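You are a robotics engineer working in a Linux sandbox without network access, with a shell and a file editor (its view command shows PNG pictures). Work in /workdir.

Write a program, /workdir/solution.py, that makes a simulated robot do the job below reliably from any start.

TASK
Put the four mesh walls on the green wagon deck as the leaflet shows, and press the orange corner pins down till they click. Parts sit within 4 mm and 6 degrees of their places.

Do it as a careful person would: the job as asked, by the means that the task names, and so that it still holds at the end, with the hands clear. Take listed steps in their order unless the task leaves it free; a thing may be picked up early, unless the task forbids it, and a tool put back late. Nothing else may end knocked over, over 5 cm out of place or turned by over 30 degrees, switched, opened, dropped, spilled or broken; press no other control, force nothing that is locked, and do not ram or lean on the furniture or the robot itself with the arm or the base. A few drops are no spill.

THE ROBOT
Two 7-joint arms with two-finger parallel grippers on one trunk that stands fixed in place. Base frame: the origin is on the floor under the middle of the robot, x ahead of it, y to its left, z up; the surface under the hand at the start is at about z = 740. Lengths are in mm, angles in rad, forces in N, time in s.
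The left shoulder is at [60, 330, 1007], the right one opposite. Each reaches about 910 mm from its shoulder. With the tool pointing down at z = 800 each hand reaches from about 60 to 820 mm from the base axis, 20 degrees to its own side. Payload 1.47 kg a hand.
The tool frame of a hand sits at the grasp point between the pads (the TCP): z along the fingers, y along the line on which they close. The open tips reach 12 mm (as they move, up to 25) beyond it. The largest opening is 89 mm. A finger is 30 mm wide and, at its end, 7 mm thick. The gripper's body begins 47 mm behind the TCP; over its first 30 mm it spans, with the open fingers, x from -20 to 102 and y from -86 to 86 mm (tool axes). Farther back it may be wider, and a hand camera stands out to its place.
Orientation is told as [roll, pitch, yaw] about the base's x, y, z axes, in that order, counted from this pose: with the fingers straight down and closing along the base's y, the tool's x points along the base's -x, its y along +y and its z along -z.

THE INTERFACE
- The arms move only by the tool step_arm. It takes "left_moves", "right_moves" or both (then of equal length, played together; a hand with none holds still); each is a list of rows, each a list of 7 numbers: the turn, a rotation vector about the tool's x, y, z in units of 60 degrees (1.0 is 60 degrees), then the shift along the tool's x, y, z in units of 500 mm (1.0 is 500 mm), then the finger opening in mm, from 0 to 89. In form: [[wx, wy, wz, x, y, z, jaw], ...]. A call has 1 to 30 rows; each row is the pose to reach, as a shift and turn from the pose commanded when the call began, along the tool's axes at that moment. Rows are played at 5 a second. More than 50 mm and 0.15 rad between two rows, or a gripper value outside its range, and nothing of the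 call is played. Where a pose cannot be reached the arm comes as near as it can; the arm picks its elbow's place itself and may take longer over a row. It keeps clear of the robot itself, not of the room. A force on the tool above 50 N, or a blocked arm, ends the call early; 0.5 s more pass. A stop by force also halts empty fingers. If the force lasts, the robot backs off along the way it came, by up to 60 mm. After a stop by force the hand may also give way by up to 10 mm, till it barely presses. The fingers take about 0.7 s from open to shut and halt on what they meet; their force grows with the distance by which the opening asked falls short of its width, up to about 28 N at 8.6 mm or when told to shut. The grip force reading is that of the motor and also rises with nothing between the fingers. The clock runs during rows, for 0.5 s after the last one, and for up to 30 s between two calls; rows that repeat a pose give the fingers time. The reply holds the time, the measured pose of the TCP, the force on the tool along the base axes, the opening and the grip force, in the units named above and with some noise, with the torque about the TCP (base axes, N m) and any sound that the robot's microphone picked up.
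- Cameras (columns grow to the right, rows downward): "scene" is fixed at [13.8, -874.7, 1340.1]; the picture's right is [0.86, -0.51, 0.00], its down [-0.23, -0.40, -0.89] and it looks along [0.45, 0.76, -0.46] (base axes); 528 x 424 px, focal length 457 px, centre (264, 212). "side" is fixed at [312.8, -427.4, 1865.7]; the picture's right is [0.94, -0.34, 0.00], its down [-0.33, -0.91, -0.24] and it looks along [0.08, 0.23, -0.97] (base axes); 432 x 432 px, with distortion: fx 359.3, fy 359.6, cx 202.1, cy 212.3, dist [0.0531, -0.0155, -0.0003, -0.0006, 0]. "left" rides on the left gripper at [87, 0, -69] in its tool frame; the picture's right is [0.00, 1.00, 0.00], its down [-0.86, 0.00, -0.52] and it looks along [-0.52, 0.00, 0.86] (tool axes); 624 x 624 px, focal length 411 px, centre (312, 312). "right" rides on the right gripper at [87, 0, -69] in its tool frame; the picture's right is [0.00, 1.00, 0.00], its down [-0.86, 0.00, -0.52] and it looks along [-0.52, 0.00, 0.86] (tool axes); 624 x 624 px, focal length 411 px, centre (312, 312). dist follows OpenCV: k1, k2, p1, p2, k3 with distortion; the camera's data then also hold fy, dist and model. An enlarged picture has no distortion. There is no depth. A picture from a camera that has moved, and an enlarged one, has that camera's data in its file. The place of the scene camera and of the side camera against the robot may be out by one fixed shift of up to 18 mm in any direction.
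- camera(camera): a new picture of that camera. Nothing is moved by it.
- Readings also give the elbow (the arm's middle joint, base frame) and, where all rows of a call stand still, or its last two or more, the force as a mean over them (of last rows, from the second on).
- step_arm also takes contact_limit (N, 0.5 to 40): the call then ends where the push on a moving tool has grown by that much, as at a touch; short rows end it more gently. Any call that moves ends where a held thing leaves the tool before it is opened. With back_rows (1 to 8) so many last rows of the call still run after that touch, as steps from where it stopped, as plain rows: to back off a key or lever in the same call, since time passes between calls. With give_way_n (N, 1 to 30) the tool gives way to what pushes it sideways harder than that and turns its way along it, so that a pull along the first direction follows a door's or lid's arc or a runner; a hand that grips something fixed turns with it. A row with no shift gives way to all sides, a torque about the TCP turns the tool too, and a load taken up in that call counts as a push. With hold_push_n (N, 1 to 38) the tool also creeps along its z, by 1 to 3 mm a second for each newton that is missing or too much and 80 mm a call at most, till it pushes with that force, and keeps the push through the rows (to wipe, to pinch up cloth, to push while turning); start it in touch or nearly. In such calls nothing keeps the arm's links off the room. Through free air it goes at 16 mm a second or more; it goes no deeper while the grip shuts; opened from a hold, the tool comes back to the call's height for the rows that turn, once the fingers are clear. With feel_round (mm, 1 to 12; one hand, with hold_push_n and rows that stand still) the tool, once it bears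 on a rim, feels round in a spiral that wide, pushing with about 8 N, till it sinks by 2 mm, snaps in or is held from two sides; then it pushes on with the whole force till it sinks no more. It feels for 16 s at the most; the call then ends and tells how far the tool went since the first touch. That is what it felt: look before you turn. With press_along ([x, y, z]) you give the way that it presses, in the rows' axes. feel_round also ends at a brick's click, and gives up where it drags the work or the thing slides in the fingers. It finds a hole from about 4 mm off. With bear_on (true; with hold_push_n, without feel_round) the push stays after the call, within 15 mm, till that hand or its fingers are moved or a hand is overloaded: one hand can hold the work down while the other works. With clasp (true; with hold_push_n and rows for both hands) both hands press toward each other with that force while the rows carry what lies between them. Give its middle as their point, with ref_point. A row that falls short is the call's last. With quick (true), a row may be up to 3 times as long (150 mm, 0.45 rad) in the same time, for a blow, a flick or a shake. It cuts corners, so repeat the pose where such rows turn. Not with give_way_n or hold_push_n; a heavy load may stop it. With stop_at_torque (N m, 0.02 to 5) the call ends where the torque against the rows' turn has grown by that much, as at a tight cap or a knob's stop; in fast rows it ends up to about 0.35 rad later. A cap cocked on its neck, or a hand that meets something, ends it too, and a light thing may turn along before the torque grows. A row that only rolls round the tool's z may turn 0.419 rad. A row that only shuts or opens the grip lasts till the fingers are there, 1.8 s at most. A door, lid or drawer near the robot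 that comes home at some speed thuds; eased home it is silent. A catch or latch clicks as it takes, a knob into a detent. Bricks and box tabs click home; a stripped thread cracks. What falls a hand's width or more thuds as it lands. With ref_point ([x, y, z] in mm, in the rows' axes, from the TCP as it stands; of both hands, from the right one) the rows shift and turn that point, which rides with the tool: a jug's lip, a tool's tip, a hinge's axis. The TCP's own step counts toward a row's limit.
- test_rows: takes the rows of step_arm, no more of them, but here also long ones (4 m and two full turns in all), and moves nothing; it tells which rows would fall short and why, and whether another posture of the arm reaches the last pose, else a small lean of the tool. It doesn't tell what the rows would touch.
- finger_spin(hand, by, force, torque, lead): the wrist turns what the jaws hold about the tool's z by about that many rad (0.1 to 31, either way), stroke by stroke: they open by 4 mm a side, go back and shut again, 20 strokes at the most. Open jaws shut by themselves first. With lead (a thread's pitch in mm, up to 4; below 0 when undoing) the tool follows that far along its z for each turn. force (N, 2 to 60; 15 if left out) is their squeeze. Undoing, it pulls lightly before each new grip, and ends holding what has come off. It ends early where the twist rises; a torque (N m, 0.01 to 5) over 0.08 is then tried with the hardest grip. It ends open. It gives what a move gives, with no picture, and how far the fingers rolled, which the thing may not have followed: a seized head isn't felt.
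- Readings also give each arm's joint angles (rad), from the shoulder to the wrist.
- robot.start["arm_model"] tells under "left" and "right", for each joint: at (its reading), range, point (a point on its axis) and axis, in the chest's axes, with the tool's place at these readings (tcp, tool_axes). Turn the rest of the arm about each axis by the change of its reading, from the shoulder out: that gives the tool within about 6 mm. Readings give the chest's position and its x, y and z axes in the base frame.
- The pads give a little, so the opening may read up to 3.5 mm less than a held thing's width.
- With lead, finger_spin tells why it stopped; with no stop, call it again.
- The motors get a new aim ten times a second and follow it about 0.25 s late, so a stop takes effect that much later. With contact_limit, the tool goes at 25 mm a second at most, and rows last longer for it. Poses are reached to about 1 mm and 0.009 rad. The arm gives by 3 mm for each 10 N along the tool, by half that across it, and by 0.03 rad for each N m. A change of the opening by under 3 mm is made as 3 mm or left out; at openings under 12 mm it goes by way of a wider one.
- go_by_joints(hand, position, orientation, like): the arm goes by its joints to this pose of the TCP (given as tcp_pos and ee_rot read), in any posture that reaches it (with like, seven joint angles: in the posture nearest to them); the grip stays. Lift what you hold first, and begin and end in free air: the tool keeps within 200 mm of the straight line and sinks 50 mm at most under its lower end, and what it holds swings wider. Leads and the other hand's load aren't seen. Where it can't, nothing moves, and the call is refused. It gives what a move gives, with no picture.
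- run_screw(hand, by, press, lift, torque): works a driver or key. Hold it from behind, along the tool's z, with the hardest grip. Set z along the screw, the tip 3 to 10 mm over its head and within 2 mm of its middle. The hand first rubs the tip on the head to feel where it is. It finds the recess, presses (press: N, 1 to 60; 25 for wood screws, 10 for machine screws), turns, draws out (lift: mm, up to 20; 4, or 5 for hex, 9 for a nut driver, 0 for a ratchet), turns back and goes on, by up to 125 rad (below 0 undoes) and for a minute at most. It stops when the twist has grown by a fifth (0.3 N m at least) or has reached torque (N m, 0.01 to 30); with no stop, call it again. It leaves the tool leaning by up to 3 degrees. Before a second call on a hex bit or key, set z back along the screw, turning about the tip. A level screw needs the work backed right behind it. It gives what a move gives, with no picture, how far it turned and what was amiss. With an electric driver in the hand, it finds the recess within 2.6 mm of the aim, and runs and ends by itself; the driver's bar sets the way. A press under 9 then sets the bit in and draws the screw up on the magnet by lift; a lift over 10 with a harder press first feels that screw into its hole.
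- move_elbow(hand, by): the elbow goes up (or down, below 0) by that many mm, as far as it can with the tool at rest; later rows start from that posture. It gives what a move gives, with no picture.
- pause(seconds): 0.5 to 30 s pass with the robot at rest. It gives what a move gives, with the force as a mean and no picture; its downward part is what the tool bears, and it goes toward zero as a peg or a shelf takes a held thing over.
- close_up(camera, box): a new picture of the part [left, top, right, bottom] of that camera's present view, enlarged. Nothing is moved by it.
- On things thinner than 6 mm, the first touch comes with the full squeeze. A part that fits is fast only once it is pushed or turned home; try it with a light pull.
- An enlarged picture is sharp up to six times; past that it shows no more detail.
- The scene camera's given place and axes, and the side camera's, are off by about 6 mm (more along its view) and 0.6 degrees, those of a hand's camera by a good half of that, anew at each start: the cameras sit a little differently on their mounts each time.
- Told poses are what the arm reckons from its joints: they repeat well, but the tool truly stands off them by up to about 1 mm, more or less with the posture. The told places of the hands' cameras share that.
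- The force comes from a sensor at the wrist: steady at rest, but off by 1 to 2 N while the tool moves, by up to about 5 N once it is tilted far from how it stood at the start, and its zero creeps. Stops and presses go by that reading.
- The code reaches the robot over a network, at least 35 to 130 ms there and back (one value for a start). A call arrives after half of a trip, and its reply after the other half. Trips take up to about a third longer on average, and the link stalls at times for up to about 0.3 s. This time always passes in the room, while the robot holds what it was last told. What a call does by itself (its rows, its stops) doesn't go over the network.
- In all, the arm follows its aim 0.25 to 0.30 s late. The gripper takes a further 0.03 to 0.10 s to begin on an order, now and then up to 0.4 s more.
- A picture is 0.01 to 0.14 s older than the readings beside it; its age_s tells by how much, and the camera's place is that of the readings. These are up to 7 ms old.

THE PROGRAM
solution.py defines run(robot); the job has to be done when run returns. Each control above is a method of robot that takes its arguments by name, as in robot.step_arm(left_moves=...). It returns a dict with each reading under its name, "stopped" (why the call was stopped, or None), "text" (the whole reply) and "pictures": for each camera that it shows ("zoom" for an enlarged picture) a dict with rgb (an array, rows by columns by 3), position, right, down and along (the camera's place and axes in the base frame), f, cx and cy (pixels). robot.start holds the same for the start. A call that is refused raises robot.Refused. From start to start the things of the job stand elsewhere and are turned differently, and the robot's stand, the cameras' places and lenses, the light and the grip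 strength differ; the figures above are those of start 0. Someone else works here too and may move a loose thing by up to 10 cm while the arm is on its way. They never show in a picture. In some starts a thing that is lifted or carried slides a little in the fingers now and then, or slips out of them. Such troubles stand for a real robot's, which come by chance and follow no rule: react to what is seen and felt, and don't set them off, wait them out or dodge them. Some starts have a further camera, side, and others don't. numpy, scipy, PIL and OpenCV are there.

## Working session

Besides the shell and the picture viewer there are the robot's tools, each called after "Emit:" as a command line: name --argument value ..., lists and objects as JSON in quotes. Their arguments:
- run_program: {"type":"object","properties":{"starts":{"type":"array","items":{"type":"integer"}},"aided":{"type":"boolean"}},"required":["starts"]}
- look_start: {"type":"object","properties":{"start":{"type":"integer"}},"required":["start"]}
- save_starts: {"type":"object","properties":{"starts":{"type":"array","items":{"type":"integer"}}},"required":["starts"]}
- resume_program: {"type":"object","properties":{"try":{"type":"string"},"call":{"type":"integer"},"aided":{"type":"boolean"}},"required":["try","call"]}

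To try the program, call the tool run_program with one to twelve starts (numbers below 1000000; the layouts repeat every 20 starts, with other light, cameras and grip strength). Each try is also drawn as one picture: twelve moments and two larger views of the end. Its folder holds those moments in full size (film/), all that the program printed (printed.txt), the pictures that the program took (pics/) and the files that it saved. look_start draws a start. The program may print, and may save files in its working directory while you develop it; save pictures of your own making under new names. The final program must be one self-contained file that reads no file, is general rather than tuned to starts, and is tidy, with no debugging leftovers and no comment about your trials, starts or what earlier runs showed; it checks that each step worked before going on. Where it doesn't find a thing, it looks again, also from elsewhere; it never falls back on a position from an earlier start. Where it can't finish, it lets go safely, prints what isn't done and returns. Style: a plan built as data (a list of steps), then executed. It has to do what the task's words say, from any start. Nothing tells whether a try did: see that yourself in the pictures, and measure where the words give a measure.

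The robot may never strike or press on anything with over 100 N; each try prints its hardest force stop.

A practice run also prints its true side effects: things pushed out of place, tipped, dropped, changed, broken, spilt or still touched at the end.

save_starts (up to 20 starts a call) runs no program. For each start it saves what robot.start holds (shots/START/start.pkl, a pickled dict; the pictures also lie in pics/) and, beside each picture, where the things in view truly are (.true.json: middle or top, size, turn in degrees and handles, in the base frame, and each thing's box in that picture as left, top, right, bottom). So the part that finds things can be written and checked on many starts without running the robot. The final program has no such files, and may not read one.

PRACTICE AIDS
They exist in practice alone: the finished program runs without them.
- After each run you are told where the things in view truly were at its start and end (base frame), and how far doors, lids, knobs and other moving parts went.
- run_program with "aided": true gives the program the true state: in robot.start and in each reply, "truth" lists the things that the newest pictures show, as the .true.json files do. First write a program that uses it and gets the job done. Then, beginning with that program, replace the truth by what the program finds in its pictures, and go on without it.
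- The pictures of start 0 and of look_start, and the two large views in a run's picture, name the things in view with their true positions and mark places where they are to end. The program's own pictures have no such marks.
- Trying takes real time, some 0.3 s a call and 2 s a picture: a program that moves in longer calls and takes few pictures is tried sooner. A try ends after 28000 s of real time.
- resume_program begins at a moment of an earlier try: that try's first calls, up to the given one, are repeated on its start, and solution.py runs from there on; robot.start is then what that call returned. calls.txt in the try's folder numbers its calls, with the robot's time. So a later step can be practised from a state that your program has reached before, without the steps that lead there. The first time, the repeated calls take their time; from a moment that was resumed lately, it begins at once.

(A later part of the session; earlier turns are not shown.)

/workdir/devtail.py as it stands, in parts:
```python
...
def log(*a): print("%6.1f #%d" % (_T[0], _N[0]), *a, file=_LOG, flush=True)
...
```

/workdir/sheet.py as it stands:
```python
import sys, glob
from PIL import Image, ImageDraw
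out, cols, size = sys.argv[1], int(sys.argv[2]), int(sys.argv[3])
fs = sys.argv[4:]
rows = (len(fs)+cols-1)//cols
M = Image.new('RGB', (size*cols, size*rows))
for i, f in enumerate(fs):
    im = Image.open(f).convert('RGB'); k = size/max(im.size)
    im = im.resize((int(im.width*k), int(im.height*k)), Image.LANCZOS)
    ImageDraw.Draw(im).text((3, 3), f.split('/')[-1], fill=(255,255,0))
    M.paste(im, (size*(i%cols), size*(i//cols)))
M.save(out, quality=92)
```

Emit:
run_program --starts '[40,46,54,56]'

```text
start 40: the program ran to its end; ended at 511 s after 376 calls; force stops 0; side effects: none; picture: runs/016_start40/film.png
truly, at the start (base frame, mm): short mesh end middle [419.0, 185.0, 811.0], turned 0.0 degrees; long mesh side middle [601.0, 120.0, 811.0], turned -90.0 degrees; short mesh end middle [419.0, -385.0, 811.0], turned 0.0 degrees; long mesh side middle [601.0, -320.0, 811.0], turned -90.0 degrees; corner pin middle [358.0, 265.0, 819.0], turned -90.0 degrees; corner pin middle [448.0, 265.0, 819.0], turned -90.0 degrees; corner pin middle [358.0, -465.0, 819.0], turned -90.0 degrees; corner pin middle [448.0, -465.0, 819.0], turned -90.0 degrees; wagon deck middle [424.0, -100.0, 762.0], turned -90.0 degrees; wagon bed kit board middle [453.0, -100.0, 768.0], turned -90.0 degrees
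truly, at the end (base frame, mm): short mesh end middle [424.0, 100.0, 813.0], turned 0.0 degrees; long mesh side middle [309.0, -100.0, 813.0], turned -90.0 degrees; short mesh end middle [424.0, -300.0, 813.0], turned 0.0 degrees; long mesh side middle [539.0, -100.0, 813.0], turned -90.0 degrees; corner pin middle [309.0, 100.0, 827.0], turned -90.0 degrees; corner pin middle [539.0, 100.0, 827.0], turned -90.0 degrees; corner pin middle [309.0, -300.0, 827.0], turned -90.0 degrees; corner pin middle [539.0, -300.0, 827.0], turned -90.0 degrees
The wagon bed is assembled.

start 46: the program ran to its end; ended at 610 s after 441 calls; force stops 0; side effects: none; picture: runs/016_start46/film.png
truly, at the start (base frame, mm): short mesh end middle [369.0, 385.0, 811.0], turned 0.0 degrees; long mesh side middle [551.0, 320.0, 811.0], turned -90.0 degrees; short mesh end middle [369.0, -185.0, 811.0], turned 0.0 degrees; long mesh side middle [551.0, -120.0, 811.0], turned -90.0 degrees; corner pin middle [308.0, 465.0, 819.0], turned -90.0 degrees; corner pin middle [398.0, 465.0, 819.0], turned -90.0 degrees; corner pin middle [308.0, -265.0, 819.0], turned -90.0 degrees; corner pin middle [398.0, -265.0, 819.0], turned -90.0 degrees; wagon deck middle [374.0, 100.0, 762.0], turned -90.0 degrees; wagon bed kit board middle [403.0, 100.0, 768.0], turned -90.0 degrees
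truly, at the end (base frame, mm): short mesh end middle [374.0, 300.0, 813.0], turned 0.0 degrees; long mesh side middle [489.0, 100.0, 813.0], turned -90.0 degrees; short mesh end middle [374.0, -100.0, 813.0], turned 0.0 degrees; long mesh side middle [259.0, 100.0, 813.0], turned -90.0 degrees; corner pin middle [259.0, 300.0, 827.0], turned -90.0 degrees; corner pin middle [489.0, 300.0, 827.0], turned -90.0 degrees; corner pin middle [259.0, -100.0, 827.0], turned -90.0 degrees; corner pin middle [489.0, -100.0, 827.0], turned -90.0 degrees
The wagon bed is assembled.

start 54: the program ran to its end; ended at 841 s after 620 calls; force stops 1, the hardest at 50 N; side effects: none; picture: runs/016_start54/film.png
truly, at the start (base frame, mm): short mesh end middle [469.0, 335.0, 811.0], turned 0.0 degrees; long mesh side middle [651.0, 270.0, 811.0], turned -90.0 degrees; short mesh end middle [469.0, -235.0, 811.0], turned 0.0 degrees; long mesh side middle [651.0, -170.0, 811.0], turned -90.0 degrees; corner pin middle [408.0, 415.0, 819.0], turned -90.0 degrees; corner pin middle [498.0, 415.0, 819.0], turned -90.0 degrees; corner pin middle [408.0, -315.0, 819.0], turned -90.0 degrees; corner pin middle [498.0, -315.0, 819.0], turned -90.0 degrees; wagon deck middle [474.0, 50.0, 762.0], turned -90.0 degrees; wagon bed kit board middle [503.0, 50.0, 768.0], turned -90.0 degrees
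truly, at the end (base frame, mm): short mesh end middle [475.0, 250.0, 813.0], turned 0.0 degrees; long mesh side middle [589.0, 50.0, 813.0], turned -90.0 degrees; short mesh end middle [475.0, -150.0, 813.0], turned 0.0 degrees; long mesh side middle [359.0, 50.0, 813.0], turned -90.0 degrees; corner pin middle [359.0, 250.0, 828.0], turned -78.0 degrees; corner pin middle [589.0, 250.0, 827.0], turned -99.0 degrees; corner pin middle [359.0, -150.0, 827.0], turned -98.0 degrees; corner pin middle [589.0, -150.0, 827.0], turned -79.0 degrees
the left short end: it slipped out of the fingers
the left short end: the fingers did not close on it
the left short end: its pegs do not find their holes
the left short end: the fingers did not close on it
the left short end: its pegs do not find their holes
The wagon bed is assembled.

start 56: the program ran to its end; ended at 520 s after 378 calls; force stops 0; side effects: none; picture: runs/016_start56/film.png
truly, at the start (base frame, mm): short mesh end middle [469.0, 235.0, 811.0], turned 0.0 degrees; long mesh side middle [651.0, 170.0, 811.0], turned -90.0 degrees; short mesh end middle [469.0, -335.0, 811.0], turned 0.0 degrees; long mesh side middle [651.0, -270.0, 811.0], turned -90.0 degrees; corner pin middle [408.0, 315.0, 819.0], turned -90.0 degrees; corner pin middle [498.0, 315.0, 819.0], turned -90.0 degrees; corner pin middle [408.0, -415.0, 819.0], turned -90.0 degrees; corner pin middle [498.0, -415.0, 819.0], turned -90.0 degrees; wagon deck middle [474.0, -50.0, 762.0], turned -90.0 degrees; wagon bed kit board middle [503.0, -50.0, 768.0], turned -90.0 degrees
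truly, at the end (base frame, mm): short mesh end middle [474.0, 150.0, 813.0], turned 0.0 degrees; long mesh side middle [359.0, -50.0, 813.0], turned -90.0 degrees; short mesh end middle [474.0, -250.0, 813.0], turned 0.0 degrees; long mesh side middle [589.0, -50.0, 813.0], turned -90.0 degrees; corner pin middle [359.0, 150.0, 827.0], turned -90.0 degrees; corner pin middle [589.0, 150.0, 828.0], turned -90.0 degrees; corner pin middle [359.0, -250.0, 827.0], turned -90.0 degrees; corner pin middle [589.0, -250.0, 827.0], turned -91.0 degrees
The wagon bed is assembled.
```

```bash
cd /workdir && cat > lg.sh <<'E'
#!/bin/bash
# lg.sh run from to : compact log
awk -v a=$2 -v b=$3 '{n=substr($2,2)+0; if(n>=a&&n<=b) print}' runs/$1/log.txt | grep -v " pic \|spot_eye\|spot_head" | sed -E 's/ q \[[^]]*\]//; s/ +/ /g; s/, /,/g; s/^ ?[0-9.]+ //; s/stopped in row/ST/' | cut -c1-${4:-170}
E
chmod +x lg.sh; grep -n "STEP\|TROUBLE" runs/016_start54/log.txt | cut -c1-200; ./lg.sh 016_start54 39 130
```

```text
49:  59.8 #37 STEP the left short end
121: 128.7 #86 take (., [469.17, 373.42, 857.91], [[1.0, 0.0, 0.0], [0.0, -1.0, 0.0], [0.0, 0.0, -1.0]], 12) TROUBLE the fingers did not close on it
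210: 212.1 #154 lower_wall (., ., [474.46, 249.88, 772.18], [[1.0, 0.0, 0.0], [0.0, -1.0, 0.0], [0.0, 0.0, -1.0]], -0.22) TROUBLE its pegs do not find their holes
281: 276.3 #207 take (., [469.38, 397.67, 844.01], [[1.0, 0.01, -0.0], [0.01, -1.0, -0.0], [-0.0, 0.0, -1.0]], 12) TROUBLE the fingers did not close on it
368: 358.3 #273 lower_wall (., ., [474.54, 249.89, 772.18], [[1.0, 0.0, 0.0], [0.0, -1.0, 0.0], [0.0, 0.0, -1.0]], -2.68) TROUBLE its pegs do not find their holes
438: 427.8 #318 STEP the right short end
495: 478.9 #354 STEP the far long side
552: 533.6 #390 STEP the near long side
611: 592.7 #428 STEP the near left pin
679: 655.6 #477 STEP the far left pin
745: 716.5 #524 STEP the near right pin
811: 778.5 #571 STEP the far right pin
#40 step l [ 332.9 303.7 1000.9] [0.005,0.297,-1.831] F [0.0,-0.1,-0.2] T [0.03,-0.02,0.0] w 88.7 
#41 pinpoint (.,[349.4,333.79,850.18],[0.0,1.0,0.0],.) -> [354.05,335.05,849.06]
#42 step l [ 563.6 243.7 1000.4] [-0.005,0.302,-1.832] F [-0.1,0.2,0.1] T [-0.01,0.0,0.0] w 88.7 
#44 step l [ 562.9 303.3 1000.3] [0.005,0.3,-1.831] F [-0.1,0.1,0.0] T [0.0,-0.02,0.0] w 88.7 
#45 pinpoint (.,[579.4,333.79,850.18],[0.0,1.0,0.0],.) -> [584.18,334.76,849.64]
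#45 sight_wall (.,.,.,[[349.4,333.79,850.18],[579.4,333.79,850.18]]) -> [[354.05,335.05,849.06],[584.18,334.76,849.64]]
#46 step l [ 462.6 249.8 1051. ] [-0.004,0.001,3.14] F [-0.1,0.1,0.2] T [-0.01,-0.02,0.01] w 88.7 
#47 fit_deck ((.),Deck([474.4,49.79,772.18],0.00 deg),[-2.63,0.8,4.61,-0.0,0.0,0.0],10,[10]) -> (Deck([474.25,49.64,772.18],-0.01 deg),[-2.63,0.8,4.61,-0.0,0.0,0.0],4)
#48 step l [468.3 334.8 987.4] [0.005,-0.005,3.139] F [0.0,0.0,0.2] T [0.01,-0.01,0.01] w 40.0 
#49 step l [469.7 334.2 907.4] [-0.003,0.0,-3.14] F [-0.1,0.2,0.0] T [-0.03,-0.03,0.0] w 40.0 
#50 step l [469.1 335.4 857.3] [0.005,0.0,-3.14] F [-0.1,0.0,0.2] T [0.01,-0.03,0.0] w 40.0 
#51 step l [469.1 335.4 857.3] [0.004,0.0,-3.14] F [0.0,0.0,0.2] T [0.06,-0.09,-0.02] w 11.6 
#52 step l [469.3 335.1 887.1] [0.005,0.0,-3.14] F [-0.1,0.1,-2.6] T [0.0,-0.02,0.0] w 11.6 
#52 take (.,[469.11,334.91,857.35],[[1.0,-0.0,0.0],[-0.0,-1.0,-0.0],[0.0,0.0,-1.0]],12) -> None
#53 step l [ 468.2 334.6 1040.7] [0.004,0.002,-3.14] F [-0.1,-0.2,0.2] T [0.04,-0.02,-0.01] w 0.0 ST 5 (left hand): the held thing left the tool; heard: thud
#54 step l [ 468.3 334.6 1040.6] [0.005,0.0,-3.14] F [0.0,-0.1,0.0] T [0.03,-0.02,0.0] w 28.1 
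#55 step l [322.7 250.9 999.7] [-0.002,0.3,-2.095] F [-0.1,0.0,0.0] T [0.02,-0.02,-0.01] w 88.7 
#57 step l [ 337.6 304.5 1000.8] [0.004,0.3,-1.832] F [0.0,0.0,0.1] T [0.0,0.0,0.01] w 88.7 
#58 pinpoint (.,[354.05,335.05,849.06],[0.0,1.0,-0.0],.) -> None
#58 sight_wall (.,.,.,[[354.05,335.05,849.06],[584.18,334.76,849.64]]) -> None
#59 step l [ 563.1 274.7 1071. ] [-0.003,0.3,-1.833] F [-0.1,0.1,-0.1] T [0.01,-0.02,0.0] w 88.7 
#61 step l [ 507.8 368.8 1069.9] [-0.002,0.299,-1.833] F [0.0,-0.1,0.1] T [0.02,-0.01,-0.01] w 88.7 
#63 step l [ 398.1 369.4 1070.2] [0.005,0.303,-1.831] F [0.2,0.1,-0.2] T [0.01,0.02,0.01] w 88.7 
#65 step l [ 342.9 275.1 1070.9] [-0.001,0.302,-1.833] F [0.0,0.1,0.0] T [0.0,0.0,0.0] w 88.7 
#67 step l [ 397.9 178.1 1070.8] [-0.002,0.298,-1.833] F [0.0,-0.1,0.1] T [0.03,-0.01,0.0] w 88.7 
#69 step l [ 508.3 180.1 1070.9] [-0.002,0.297,-1.832] F [0.0,-0.1,0.1] T [0.02,0.0,0.0] w 88.7 
#70 find_wall ([6],Deck([474.25,49.64,772.18],-0.01 deg),.,([[650.4,465.79,872.18],[650.4,65.79,872.18]],[[652.4,29.79,872.18],[652.4,-370.21,872.18]],[[349.4,-236.21,850
#71 step l [ 565.4 289.1 1000.6] [0.004,0.299,-1.829] F [-0.3,-0.2,-0.1] T [0.04,-0.05,-0.02] w 88.7 
#73 step l [ 564.7 349.3 1000.7] [0.004,0.301,-1.833] F [0.0,-0.1,0.1] T [0.01,0.0,0.0] w 88.7 
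#74 pinpoint (.,[581.25,379.64,850.18],[0.0,1.0,0.0],.) -> [584.41,373.43,850.04]
#75 step l [ 334.5 289.4 1001.4] [0.004,0.301,-1.834] F [0.0,0.0,-0.1] T [0.03,0.0,0.01] w 88.7 
#77 step l [ 335.7 348.6 1000.8] [-0.01,0.295,-1.831] F [0.1,-0.3,-0.1] T [0.06,0.0,0.0] w 88.7 
#78 pinpoint (.,[351.25,379.64,850.18],[0.0,1.0,0.0],.) -> [353.94,373.42,849.79]
#78 sight_wall (.,.,.,[[351.25,379.64,850.18],[581.25,379.64,850.18]]) -> [[353.94,373.42,849.79],[584.41,373.43,850.04]]
#79 step l [ 461.9 248.8 1051.2] [-0.005,0.002,3.14] F [0.0,0.1,-0.2] T [0.0,-0.01,-0.01] w 88.7 
#80 fit_deck ((.),Deck([474.25,49.64,772.18],-0.01 deg),[-2.63,0.8,4.61,-0.0,0.0,0.0],10,[10]) -> (Deck([474.41,49.79,772.18],0.01 deg),[-2.63,0.8,4.61,-0.0,0.0,0.0],4)
#81 step l [469. 373.7 987.4] [-0.004,-0.001,3.138] F [-0.1,-0.2,0.1] T [0.04,-0.03,0.0] w 39.6 
#82 step l [469.6 372.4 908.2] [0.005,0.0,3.138] F [0.0,0.0,-0.1] T [0.02,-0.01,-0.01] w 39.6 
#83 step l [469.4 374.1 857.7] [0.005,0.002,-3.138] F [0.0,0.0,0.0] T [0.02,-0.02,0.0] w 39.6 
#84 step l [469.5 374.2 857.8] [0.004,0.002,-3.138] F [0.0,0.1,0.0] T [0.0,-0.02,0.0] w 39.6 
#85 step l [469.4 373.1 857.7] [0.005,0.002,-3.138] F [0.1,-0.1,0.0] T [0.02,0.0,0.0] w 39.6 
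#86 step l [469.9 368.7 859.2] [0.033,-0.001,3.142] F [-4.3,-8.3,7.5] T [-1.02,0.02,0.02] w 20.4 
#86 take (.,[469.17,373.42,857.91],[[1.0,0.0,0.0],[0.0,-1.0,0.0],[0.0,0.0,-1.0]],12) TROUBLE the fingers did not close on it
#87 step l [469.8 368.8 859. ] [0.031,0.0,-3.142] F [0.0,-0.1,0.1] T [0.04,0.0,-0.01] w 48.8 
#88 step l [ 468.5 368.1 1000.9] [-0.003,0.004,-3.139] F [0.2,0.0,0.0] T [0.02,0.02,-0.01] w 48.8 
#89 step l [ 323.1 397.6 1000.5] [0.0,0.302,2.098] F [0.1,-0.2,0.0] T [0.04,0.0,0.0] w 88.7 
#91 step l [ 321.9 458.4 1000.4] [0.007,0.298,2.094] F [0.0,-0.3,-0.2] T [0.04,-0.01,0.0] w 88.7 
#92 pinpoint (.,[353.94,373.42,849.79],[-0.0,1.0,0.0],.) -> [354.26,360.24,853.13]
#93 step l [ 553.9 397.8 1001.6] [0.0,0.3,2.093] F [0.1,-0.2,-0.2] T [0.03,0.01,-0.01] w 88.7 
#95 step l [ 552.3 457.4 1000.7] [0.0,0.302,2.094] F [0.1,0.0,0.1] T [0.02,0.01,-0.01] w 88.7 
#96 pinpoint (.,[584.41,373.43,850.04],[-0.0,1.0,0.0],.) -> [584.19,360.24,852.24]
#96 sight_wall (.,.,.,[[353.94,373.42,849.79],[584.41,373.43,850.04]]) -> [[354.26,360.24,853.13],[584.19,360.24,852.24]]
#97 step l [ 463. 249. 1050.6] [-0.006,0.004,-3.137] F [0.3,-0.1,-0.1] T [0.03,0.04,-0.01] w 88.7 
#98 fit_deck ((.),Deck([474.41,49.79,772.18],0.01 deg),[-2.63,0.8,4.61,-0.0,0.0,0.0],10,[10]) -> (Deck([474.49,49.88,772.18],0.01 deg),[-2.63,0.8,4.61,-0.0,0.0,0.0],4)
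#99 step l [469.5 361.3 990. ] [0.004,0.0,-3.142] F [0.1,-0.1,0.0] T [0.03,0.01,-0.01] w 39.6 
#100 step l [468.9 359.5 910.5] [0.004,-0.002,3.141] F [0.1,-0.1,0.0] T [0.04,0.0,-0.01] w 39.6 
#101 step l [469.2 360.6 861. ] [-0.005,-0.002,3.141] F [0.0,0.0,-0.1] T [0.01,0.0,-0.01] w 39.6 
#102 step l [469.6 355. 861.5] [0.025,-0.002,3.138] F [-0.5,-9.8,2.2] T [-0.94,0.07,0.12] w 14.5 
#103 step l [469.3 359.4 891.5] [-0.007,-0.002,3.142] F [0.3,0.1,-2.7] T [0.01,0.04,-0.02] w 14.5 
#103 take (.,[469.23,360.24,860.69],[[1.0,0.0,-0.0],[0.0,-1.0,-0.0],[-0.0,0.0,-1.0]],12) -> None
#104 step l [ 468.9 360.5 1039.4] [-0.005,-0.002,-3.141] F [0.1,0.0,-2.8] T [0.04,0.0,-0.01] w 13.9 
#105 step l [ 474.1 248.9 1039.6] [0.002,0.0,3.14] F [0.1,-0.1,-2.7] T [0.04,0.01,0.0] w 13.9 
#106 held_wall_depth (.,[474.1,248.9,1039.6],[[1.0,-0.0,-0.0],[-0.0,-1.0,-0.0],[0.0,0.0,-1.0]]) -> -13.75
#107 step l [474.9 250. 968.8] [0.002,0.0,3.142] F [0.2,0.0,-2.7] T [0.03,0.02,0.0] w 13.9 
#108 step l [475.2 250.5 885.3] [0.002,0.0,3.142] F [0.1,0.2,-2.7] T [0.0,0.0,-0.01] w 13.9 
#109 held_wall_depth (.,[475.2,250.5,885.3],[[1.0,0.0,0.0],[0.0,-1.0,-0.0],[-0.0,0.0,-1.0]]) -> -13.75
#110 step l [475.2 250.2 872.6] [0.002,0.0,3.142] F [-0.2,0.0,-1.8] T [0.02,-0.03,-0.01] w 13.6 ST 5 (left hand): the force on the tool changed 
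#111 step l [475.4 250. 886.2] [0.002,0.0,3.142] F [0.0,0.1,-2.9] T [0.01,-0.01,-0.01] w 13.6 
#112 held_wall_depth (.,[475.4,250.0,886.2],[[1.0,0.0,0.0],[0.0,-1.0,-0.0],[-0.0,0.0,-1.0]]) -> -13.75
#113 step l [475.3 250. 886.1] [0.002,0.0,3.142] F [0.0,0.0,-2.8] T [0.03,-0.01,-0.01] w 13.6 
#114 step l [474. 250.9 885.4] [0.002,0.0,3.142] F [0.0,0.0,-2.5] T [0.04,-0.01,0.0] w 13.6 
#115 step l [474.2 250.1 885.6] [0.002,0.0,3.142] F [0.2,0.0,-2.5] T [0.04,0.01,0.0] w 13.6 
#116 step l [474.7 249.5 872.9] [0.002,0.0,3.14] F [0.3,0.2,-2.4] T [0.0,0.0,-0.01] w 13.6 ST 5 (left hand): the force on the tool changed 
#117 step l [474.8 249.8 887.1] [0.002,0.0,3.142] F [0.0,0.0,-2.8] T [0.02,0.0,-0.01] w 13.6 
#118 held_wall_depth (.,[474.8,249.8,887.1],[[1.0,0.0,0.0],[0.0,-1.0,-0.0],[-0.0,0.0,-1.0]]) -> -13.50
#119 step l [476. 249.9 884.9] [0.002,0.0,3.142] F [-0.1,0.1,-2.7] T [0.02,-0.02,-0.01] w 13.6 
#120 step l [476.9 249.9 886. ] [0.002,0.0,3.142] F [0.1,0.0,-2.7] T [0.03,0.0,-0.01] w 13.6 
#121 step l [477.1 249.2 873. ] [0.003,0.002,3.14] F [-0.3,-0.6,-1.7] T [0.02,-0.06,-0.03] w 13.3 ST 5 (left hand): the force on the tool changed 
#122 step l [476.8 249.6 886.5] [0.002,0.0,3.142] F [0.0,-0.2,-2.6] T [0.05,-0.01,-0.01] w 13.3 
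#123 held_wall_depth (.,[476.8,249.6,886.5],[[1.0,0.0,0.0],[0.0,-1.0,-0.0],[-0.0,0.0,-1.0]]) -> -13.50
#124 step l [472. 250.2 885.5] [0.002,0.0,3.142] F [0.3,0.0,-2.7] T [0.03,0.03,-0.01] w 13.3 
#125 step l [473.4 250.5 885.7] [0.002,0.0,3.142] F [0.0,0.1,-2.6] T [0.02,-0.02,-0.01] w 13.3 
#126 step l [472.4 249.5 886. ] [0.002,0.0,3.142] F [0.0,-0.2,-2.9] T [0.04,-0.01,-0.01] w 13.3 
#127 step l [473.1 249.1 872.7] [0.005,0.005,3.142] F [0.2,-0.5,-2.1] T [0.0,0.03,0.01] w 13.3 ST 6 (left hand): the force on the tool changed 
#128 step l [473.2 249.9 886.5] [-0.003,0.003,3.142] F [0.3,0.0,-2.7] T [0.03,0.03,-0.02] w 13.3 
#129 held_wall_depth (.,[473.2,249.9,886.5],[[1.0,0.0,0.0],[0.0,-1.0,0.0],[0.0,-0.0,-1.0]]) -> -13.50
#130 step l [473.3 246.5 885.6] [-0.003,0.003,3.14] F [0.0,0.0,-2.6] T [0.03,-0.01,-0.02] w 13.3 
```

View /workdir/runs/016_start54/film.png

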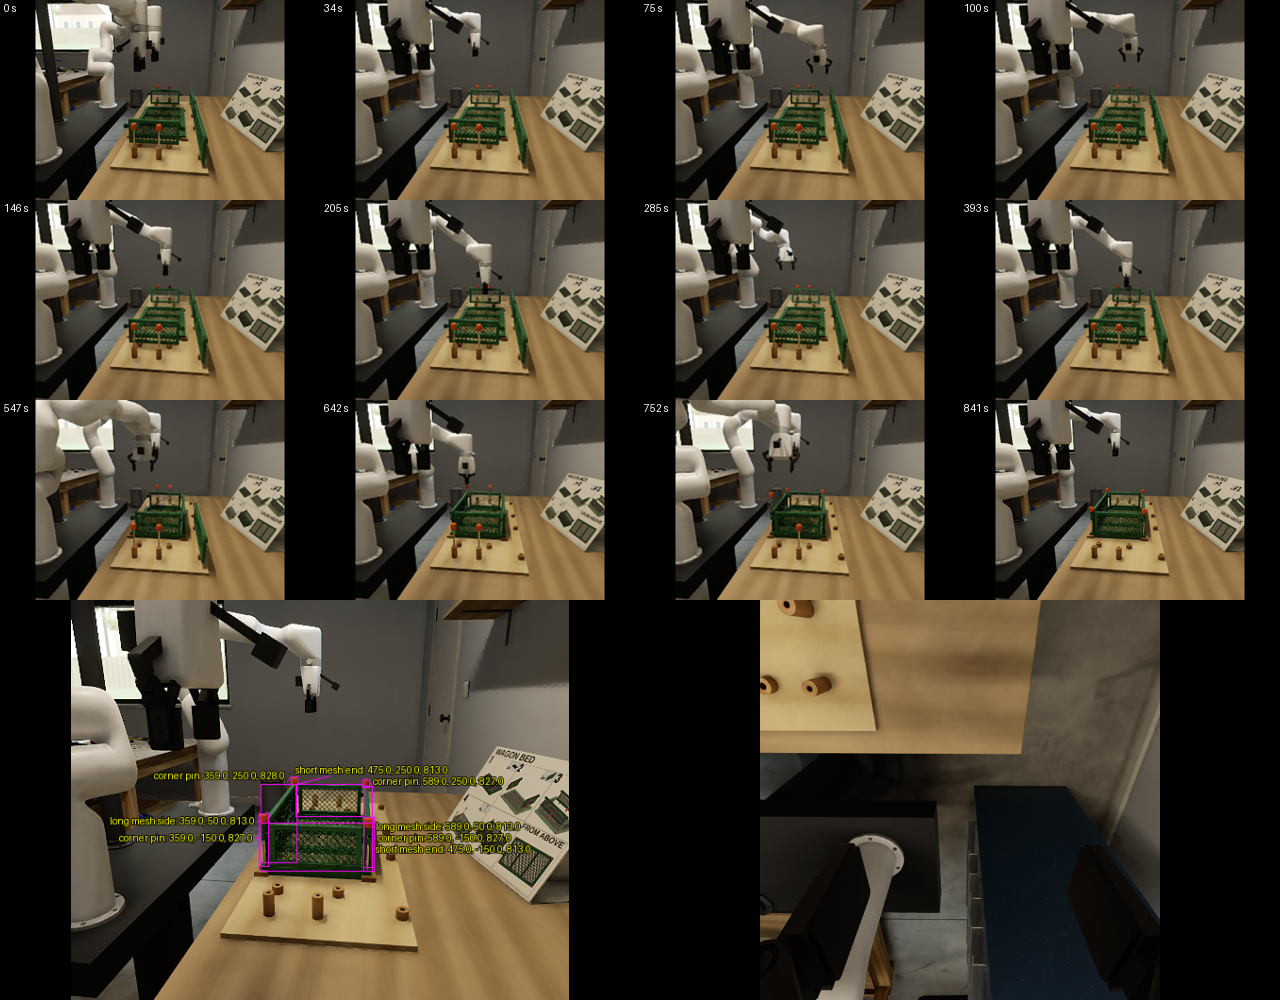

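```bash
cd /workdir && ls runs/016_start54/pics | grep -v json | sed -n 20,75p | tr '\n' ' '; P=runs/016_start54/pics; python3 sheet.py v/a.png 3 520 $P/061_left.png $P/065_left.png $P/071_left.png $P/073_zoom.png $P/107_zoom.png $P/110_zoom.png; ./lg.sh 016_start54 154 318 150 | grep -v "^#[0-9]* step" | cut -c1-200
```

```text
050_zoom.png 052_zoom.png 054_zoom.png 057_zoom.png 059_left.png 071_zoom.png 073_zoom.png 075_left.png 078_left.png 080_left.png 082_left.png 084_left.png 087_left.png 089_zoom.png 091_zoom.png 094_zoom.png 096_zoom.png 098_left.png 110_zoom.png 113_zoom.png 115_zoom.png 117_zoom.png 119_left.png 129_zoom.png 133_zoom.png 136_zoom.png 143_zoom.png 148_zoom.png 155_zoom.png 160_zoom.png 165_zoom.png 169_zoom.png 174_zoom.png 179_zoom.png 193_zoom.png 195_zoom.png 197_zoom.png 199_zoom.png 201_left.png 203_left.png 206_left.png 208_left.png 210_left.png 212_left.png 214_left.png 216_left.png 218_left.png 220_left.png 223_left.png 225_left.png 227_zoom.png 229_zoom.png 231_zoom.png 233_zoom.png 235_left.png 244_zoom.png #154 lower_wall (.,.,[474.46,249.88,772.18],[[1.0,0.0,0.0],[0.0,-1.0,0.0],[0.0,0.0,-1.0]],-0.22) TROUBLE its pegs do not find their holes
#165 pinpoint (.,[359.46,249.86,850.18],[-0.0,1.0,0.0],.) -> None
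#165 sight_wall (.,.,.,[[359.46,249.86,850.18],[589.46,249.9,850.18]]) -> None
#169 pinpoint (.,[354.26,360.24,853.13],[-0.0,1.0,0.0],.) -> None
#169 sight_wall (.,.,.,[[354.26,360.24,853.13],[584.19,360.24,852.24]]) -> None
#193 find_wall ([12],Deck([474.49,49.88,772.18],0.01 deg),.,([[650.4,465.79,872.18],[650.4,65.79,872.18]],[[652.4,29.79,872.18],[652.4,-370.21,872.18]
#197 pinpoint (.,[576.24,404.67,850.18],[-0.03,1.0,0.0],.) -> [584.5,399.27,835.8]
#201 pinpoint (.,[346.32,398.65,850.18],[-0.03,1.0,0.0],.) -> [354.26,396.07,836.23]
#201 sight_wall (.,.,.,[[346.32,398.65,850.18],[576.24,404.67,850.18]]) -> [[354.26,396.07,836.23],[584.5,399.27,835.8]]
#203 fit_deck ((.),Deck([474.49,49.88,772.18],0.01 deg),[-2.63,0.8,4.61,-0.0,0.0,0.0],10,[10]) -> (Deck([474.62,49.7,772.18],0.05 deg),[-2.63,0.8,4.61
#207 take (.,[469.38,397.67,844.01],[[1.0,0.01,-0.0],[0.01,-1.0,-0.0],[-0.0,0.0,-1.0]],12) TROUBLE the fingers did not close on it
#213 pinpoint (.,[354.26,396.07,836.23],[-0.01,1.0,0.0],.) -> [357.55,399.92,841.12]
#217 pinpoint (.,[584.5,399.27,835.8],[-0.01,1.0,0.0],.) -> [587.62,398.49,841.37]
#217 sight_wall (.,.,.,[[354.26,396.07,836.23],[584.5,399.27,835.8]]) -> [[357.55,399.92,841.12],[587.62,398.49,841.37]]
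#219 fit_deck ((.),Deck([474.62,49.7,772.18],0.05 deg),[-2.63,0.8,4.61,-0.0,0.0,0.0],10,[10]) -> (Deck([474.61,49.89,772.18],0.02 deg),[-2.63,0.8,4.61
#224 take (.,[472.58,399.2,849.25],[[1.0,-0.01,0.0],[-0.01,-1.0,-0.0],[0.0,0.0,-1.0]],12) -> None
#227 held_wall_depth (.,[474.5,249.0,1039.7],[[1.0,0.0,0.0],[0.0,-1.0,0.0],[0.0,0.0,-1.0]]) -> -14.00
#231 held_wall_depth (.,[476.8,250.4,885.2],[[1.0,0.0,0.0],[0.0,-1.0,0.0],[0.0,0.0,-1.0]]) -> -14.00
#234 held_wall_depth (.,[476.2,250.1,885.8],[[1.0,0.0,0.0],[0.0,-1.0,0.0],[0.0,0.0,-1.0]]) -> -14.25
#238 held_wall_depth (.,[477.3,250.0,885.6],[[1.0,-0.0,0.0],[-0.0,-1.0,0.0],[0.0,-0.0,-1.0]]) -> -14.50
#242 held_wall_depth (.,[478.9,250.4,885.3],[[1.0,-0.0,0.0],[-0.0,-1.0,-0.0],[0.0,-0.0,-1.0]]) -> -14.00
#246 held_wall_depth (.,[475.3,250.0,885.3],[[1.0,-0.0,-0.0],[-0.0,-1.0,-0.0],[-0.0,0.0,-1.0]]) -> -14.25
#250 held_wall_depth (.,[477.7,248.0,885.5],[[1.0,-0.0,0.0],[-0.0,-1.0,-0.0],[0.0,0.0,-1.0]]) -> -14.75
#254 held_wall_depth (.,[476.8,251.7,886.9],[[1.0,-0.0,0.0],[-0.0,-1.0,-0.0],[0.0,0.0,-1.0]]) -> -15.00
#259 held_wall_depth (.,[479.0,247.2,885.4],[[1.0,-0.0,0.0],[-0.0,-1.0,-0.0],[0.0,0.0,-1.0]]) -> -14.50
#264 held_wall_depth (.,[475.1,252.5,887.2],[[1.0,-0.0,0.0],[-0.0,-1.0,-0.0],[0.0,0.0,-1.0]]) -> -14.50
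#269 held_wall_depth (.,[479.2,253.0,887.1],[[1.0,-0.0,0.0],[-0.0,-1.0,-0.0],[0.0,0.0,-1.0]]) -> -15.00
#273 lower_wall (.,.,[474.54,249.89,772.18],[[1.0,0.0,0.0],[0.0,-1.0,0.0],[0.0,0.0,-1.0]],-2.68) TROUBLE its pegs do not find their holes
#284 pinpoint (.,[589.54,249.93,850.18],[-0.0,1.0,0.0],.) -> None
#284 sight_wall (.,.,.,[[359.54,249.85,850.18],[589.54,249.93,850.18]]) -> None
#288 pinpoint (.,[587.62,398.49,841.37],[0.01,1.0,-0.0],.) -> [590.44,395.6,847.31]
#292 pinpoint (.,[357.55,399.92,841.12],[0.01,1.0,-0.0],.) -> [360.15,398.87,846.04]
#292 sight_wall (.,.,.,[[357.55,399.92,841.12],[587.62,398.49,841.37]]) -> [[360.15,398.87,846.04],[590.44,395.6,847.31]]
#294 fit_deck ((.),Deck([474.61,49.89,772.18],0.02 deg),[-2.63,0.8,4.61,-0.0,0.0,0.0],10,[10]) -> (Deck([474.51,49.72,772.18],-0.01 deg),[-2.63,0.8,4.
#299 take (.,[475.3,397.24,854.68],[[1.0,-0.01,0.0],[-0.01,-1.0,-0.0],[0.0,0.0,-1.0]],12) -> None
#302 held_wall_depth (.,[474.3,249.1,1040.0],[[1.0,-0.0,0.0],[-0.0,-1.0,0.0],[0.0,-0.0,-1.0]]) -> -13.25
#305 held_wall_depth (.,[474.8,249.8,886.1],[[1.0,-0.0,0.0],[-0.0,-1.0,0.0],[0.0,-0.0,-1.0]]) -> -13.00
#306 lower_wall (.,.,[474.54,249.72,772.18],[[1.0,-0.0,0.0],[-0.0,-1.0,-0.0],[0.0,0.0,-1.0]],-0.07) -> None
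#312 pinpoint (.,[589.54,249.71,850.18],[0.0,1.0,-0.0],.) -> [589.8,249.57,849.5]
#316 pinpoint (.,[359.54,249.74,850.18],[0.0,1.0,-0.0],.) -> [359.78,249.9,849.84]
#316 sight_wall (.,.,.,[[359.54,249.74,850.18],[589.54,249.71,850.18]]) -> [[359.78,249.9,849.84],[589.8,249.57,849.5]]
#316 carry_out (.,the left short end) -> True
#318 go_b l [ 380.1 520.6 1099.3] [0.002,-0.003,-3.14] F [-0.3,0.1,0.2] T [-0.01,-0.03,0.01] w 88.7 
#318 STEP the right short endTraceback (most recent call last):
  File "/workdir/sheet.py", line 8, in <module>
    im = Image.open(f).convert('RGB'); k = size/max(im.size)
         ~~~~~~~~~~^^^
    fp = builtins.open(filename, "rb")
FileNotFoundError: [Errno 2] No such file or directory: 'runs/016_start54/pics/061_left.png'
```

View /workdir/v/a.png

```text
The path /workdir/v/a.png does not exist. Please provide a valid path.
```

```bash
cd /workdir && P=runs/016_start54/pics; python3 sheet.py v/a.png 3 520 $P/075_left.png $P/078_left.png $P/082_left.png $P/084_left.png $P/206_left.png $P/129_zoom.png; head -5 runs/016_start54/calls.txt; sed -n 52,58p runs/016_start54/calls.txt;  ./lg.sh 016_start54 154 160; ./lg.sh 016_start54 205 208; ./lg.sh 016_start54 220 225;  ./lg.sh 016_start54 273 279;  ./lg.sh 016_start54 295 301
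```

```text
1 1.0 s step_arm
2 4.0 s go_by_joints
3 7.0 s go_by_joints
4 10.5 s step_arm
5 10.6 s camera
52 88.6 s step_arm
53 90.2 s step_arm
54 92.1 s step_arm
55 94.8 s step_arm
56 94.9 s close_up
57 96.5 s step_arm
58 96.7 s close_up
#154 step l [472.3 247.6 889.3] [-0.003,0.003,3.14] F [-0.1,-0.1,-2.7] T [0.04,0.0,-0.01] w 11.2 
#154 lower_wall (.,.,[474.46,249.88,772.18],[[1.0,0.0,0.0],[0.0,-1.0,0.0],[0.0,0.0,-1.0]],-0.22) TROUBLE its pegs do not find their holes
#155 step l [ 471.8 248.3 1040.1] [-0.003,0.003,3.141] F [-0.1,-0.2,-2.6] T [0.05,-0.03,-0.01] w 11.2 
#156 step l [ 470.1 355.7 1039.4] [0.026,-0.005,3.14] F [-0.2,-0.1,-2.5] T [0.04,-0.04,0.0] w 11.2 
#157 step l [ 470.3 355.1 1039.5] [0.026,-0.005,3.138] F [0.0,0.0,-2.6] T [0.03,-0.01,-0.01] w 11.2 
#158 step l [ 469.2 354.5 1039.6] [0.026,-0.005,3.138] F [-0.1,0.1,-2.6] T [0.02,-0.02,-0.01] w 11.2 
#159 step l [470. 354.7 862.1] [0.026,0.002,3.138] F [-0.1,-0.1,-2.4] T [0.05,-0.02,0.0] w 11.2 
#160 step l [470. 354.8 862.2] [0.026,0.002,3.138] F [-0.2,-0.1,0.1] T [0.06,-0.04,0.0] w 38.8 
#205 step l [469.2 397. 893.9] [-0.003,0.004,-3.124] F [-0.2,-0.2,0.2] T [0.04,-0.04,-0.01] w 40.0 
#206 step l [469.4 397.6 843.8] [0.002,-0.003,-3.129] F [-0.2,0.0,0.4] T [0.02,-0.02,0.0] w 40.0 
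#207 step l [470.7 393.9 846.8] [0.033,-0.005,3.14] F [-4.0,-6.2,9.9] T [-1.0,0.0,-0.31] w 23.1 
#207 take (.,[469.38,397.67,844.01],[[1.0,0.01,-0.0],[0.01,-1.0,-0.0],[-0.0,0.0,-1.0]],12) TROUBLE the fingers did not close on it
#208 step l [470.7 394.1 846.4] [0.035,-0.005,3.14] F [-0.2,0.0,0.2] T [0.03,-0.04,0.0] w 51.2 
#220 step l [472.4 398.8 978.3] [0.0,-0.001,3.138] F [0.1,0.0,0.2] T [0.02,0.01,-0.01] w 40.5 
#221 step l [472.8 398.6 900. ] [0.0,-0.002,3.136] F [-0.1,0.0,0.2] T [0.02,-0.01,-0.01] w 40.5 
#222 step l [472.4 399.2 848.9] [0.0,0.0,3.136] F [-0.2,-0.1,0.3] T [0.04,-0.02,0.0] w 40.5 
#223 step l [474.8 398. 852.9] [0.017,0.005,3.131] F [0.2,-3.5,7.1] T [-0.48,-0.4,-0.07] w 13.9 
#224 step l [472.2 399.1 878.9] [0.005,0.0,3.133] F [-0.1,-0.2,-2.5] T [0.08,-0.01,-0.01] w 13.9 
#224 take (.,[472.58,399.2,849.25],[[1.0,-0.01,0.0],[-0.01,-1.0,-0.0],[0.0,0.0,-1.0]],12) -> None
#225 step l [ 472.1 398.8 1040.1] [0.005,0.0,3.133] F [0.1,0.2,-2.7] T [0.01,0.01,-0.01] w 13.9 
#273 step l [474.8 247.7 884.5] [-0.005,0.0,3.14] F [-0.1,0.2,-2.4] T [-0.01,-0.01,-0.01] w 12.8 
#273 lower_wall (.,.,[474.54,249.89,772.18],[[1.0,0.0,0.0],[0.0,-1.0,0.0],[0.0,0.0,-1.0]],-2.68) TROUBLE its pegs do not find their holes
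#274 step l [ 475. 247.8 1040.7] [-0.005,0.0,3.14] F [-0.2,0.3,-2.4] T [-0.02,-0.03,0.0] w 12.8 
#275 step l [ 474.3 399. 1040.4] [0.016,0.002,3.136] F [-0.2,0.2,-2.1] T [0.0,-0.03,0.0] w 12.8 
#276 step l [ 475.5 397.5 1040.5] [0.018,0.002,3.135] F [-0.2,0.1,-2.3] T [0.02,-0.03,0.0] w 12.8 
#277 step l [ 474.5 397.7 1039.9] [0.018,0.002,3.136] F [-0.3,0.0,-2.4] T [0.03,-0.04,0.0] w 12.8 
#278 step l [475.7 397.2 852.7] [0.016,0.009,3.126] F [-0.2,0.2,-2.2] T [0.0,-0.04,0.0] w 12.8 
#279 step l [475.3 398. 853.1] [0.016,0.011,3.128] F [-1.2,0.1,0.9] T [0.05,-0.02,0.03] w 40.5 
#295 step l [474.6 398.2 984.8] [-0.003,-0.002,3.128] F [0.0,0.1,0.6] T [-0.01,0.0,0.01] w 39.6 
#296 step l [475.1 396.1 904.9] [0.003,-0.003,3.126] F [-0.2,0.3,0.6] T [-0.04,-0.04,0.0] w 39.6 
#297 step l [475.2 397.3 854.2] [0.002,0.0,3.129] F [-0.8,0.6,0.0] T [-0.05,0.0,0.02] w 39.6 
#298 step l [475.2 397.6 854.6] [0.004,0.002,3.128] F [-1.4,-0.6,0.8] T [-0.09,-0.12,-0.06] w 12.4 
#299 step l [475.2 398. 884.4] [0.002,0.0,3.129] F [-0.2,0.4,-2.5] T [-0.04,-0.04,0.0] w 11.2 
#299 take (.,[475.3,397.24,854.68],[[1.0,-0.01,0.0],[-0.01,-1.0,-0.0],[0.0,0.0,-1.0]],12) -> None
#300 step l [ 475.5 397.2 1040.4] [0.002,-0.002,3.129] F [0.0,0.1,-2.7] T [-0.01,-0.01,0.0] w 11.2 
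#301 step l [ 474.3 249.1 1040. ] [-0.005,0.0,3.14] F [-0.3,0.3,-2.5] T [-0.02,-0.04,0.01] w 11.2 
```

View /workdir/v/a.png

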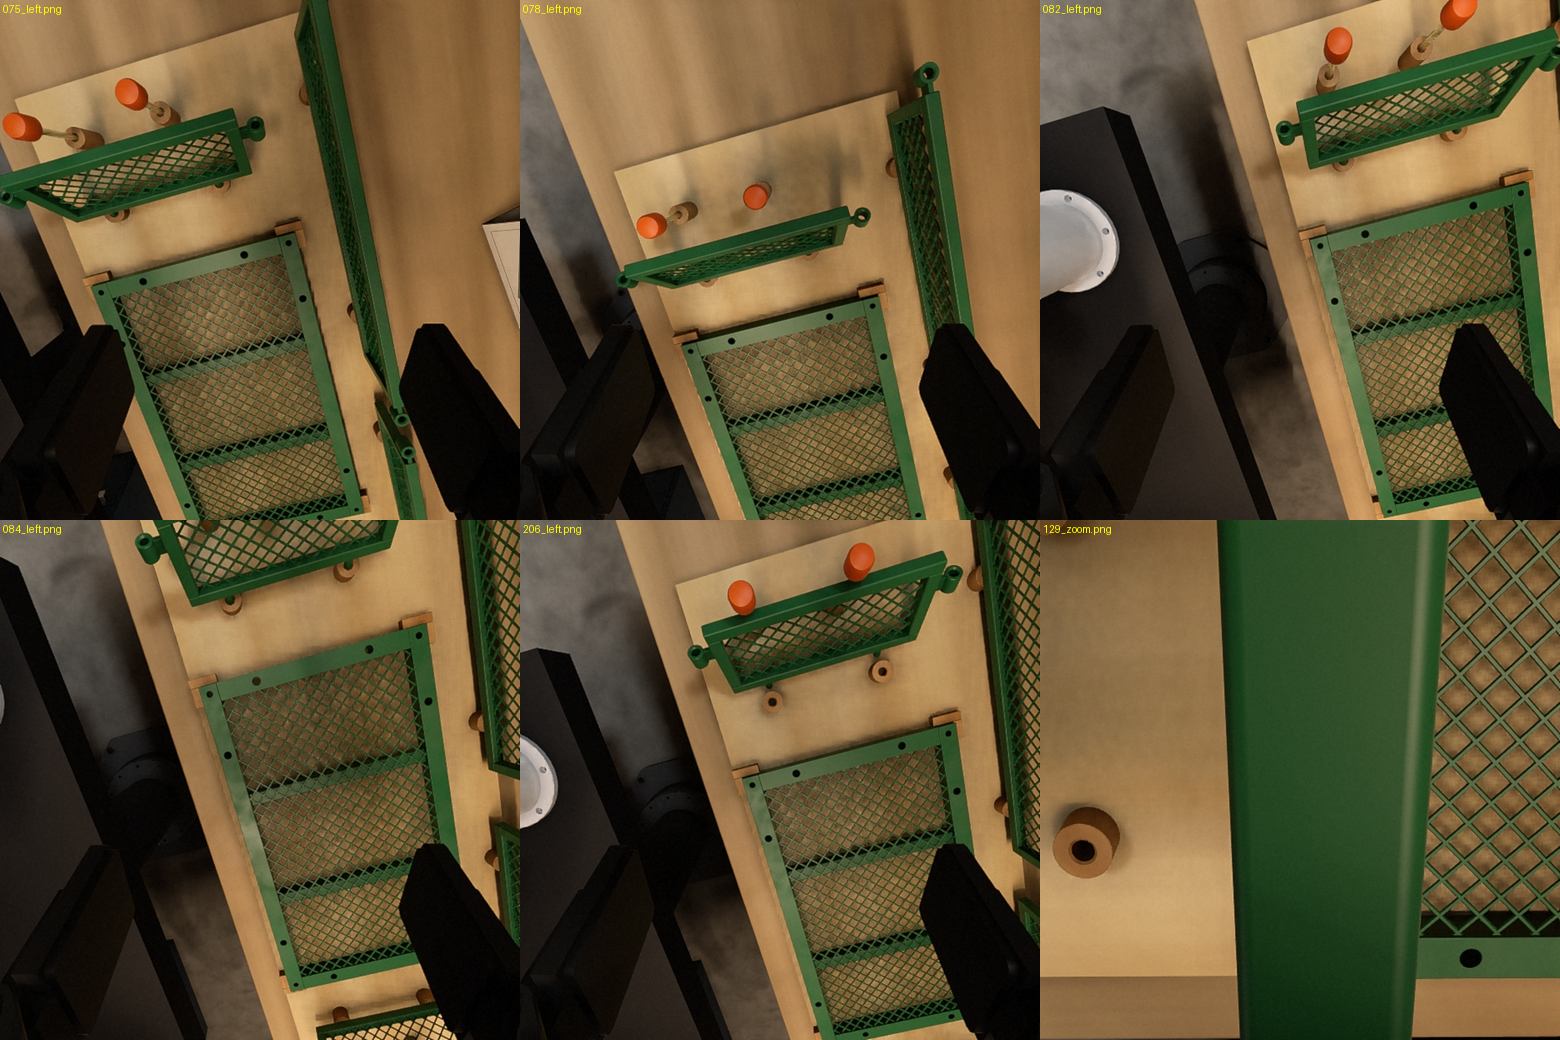

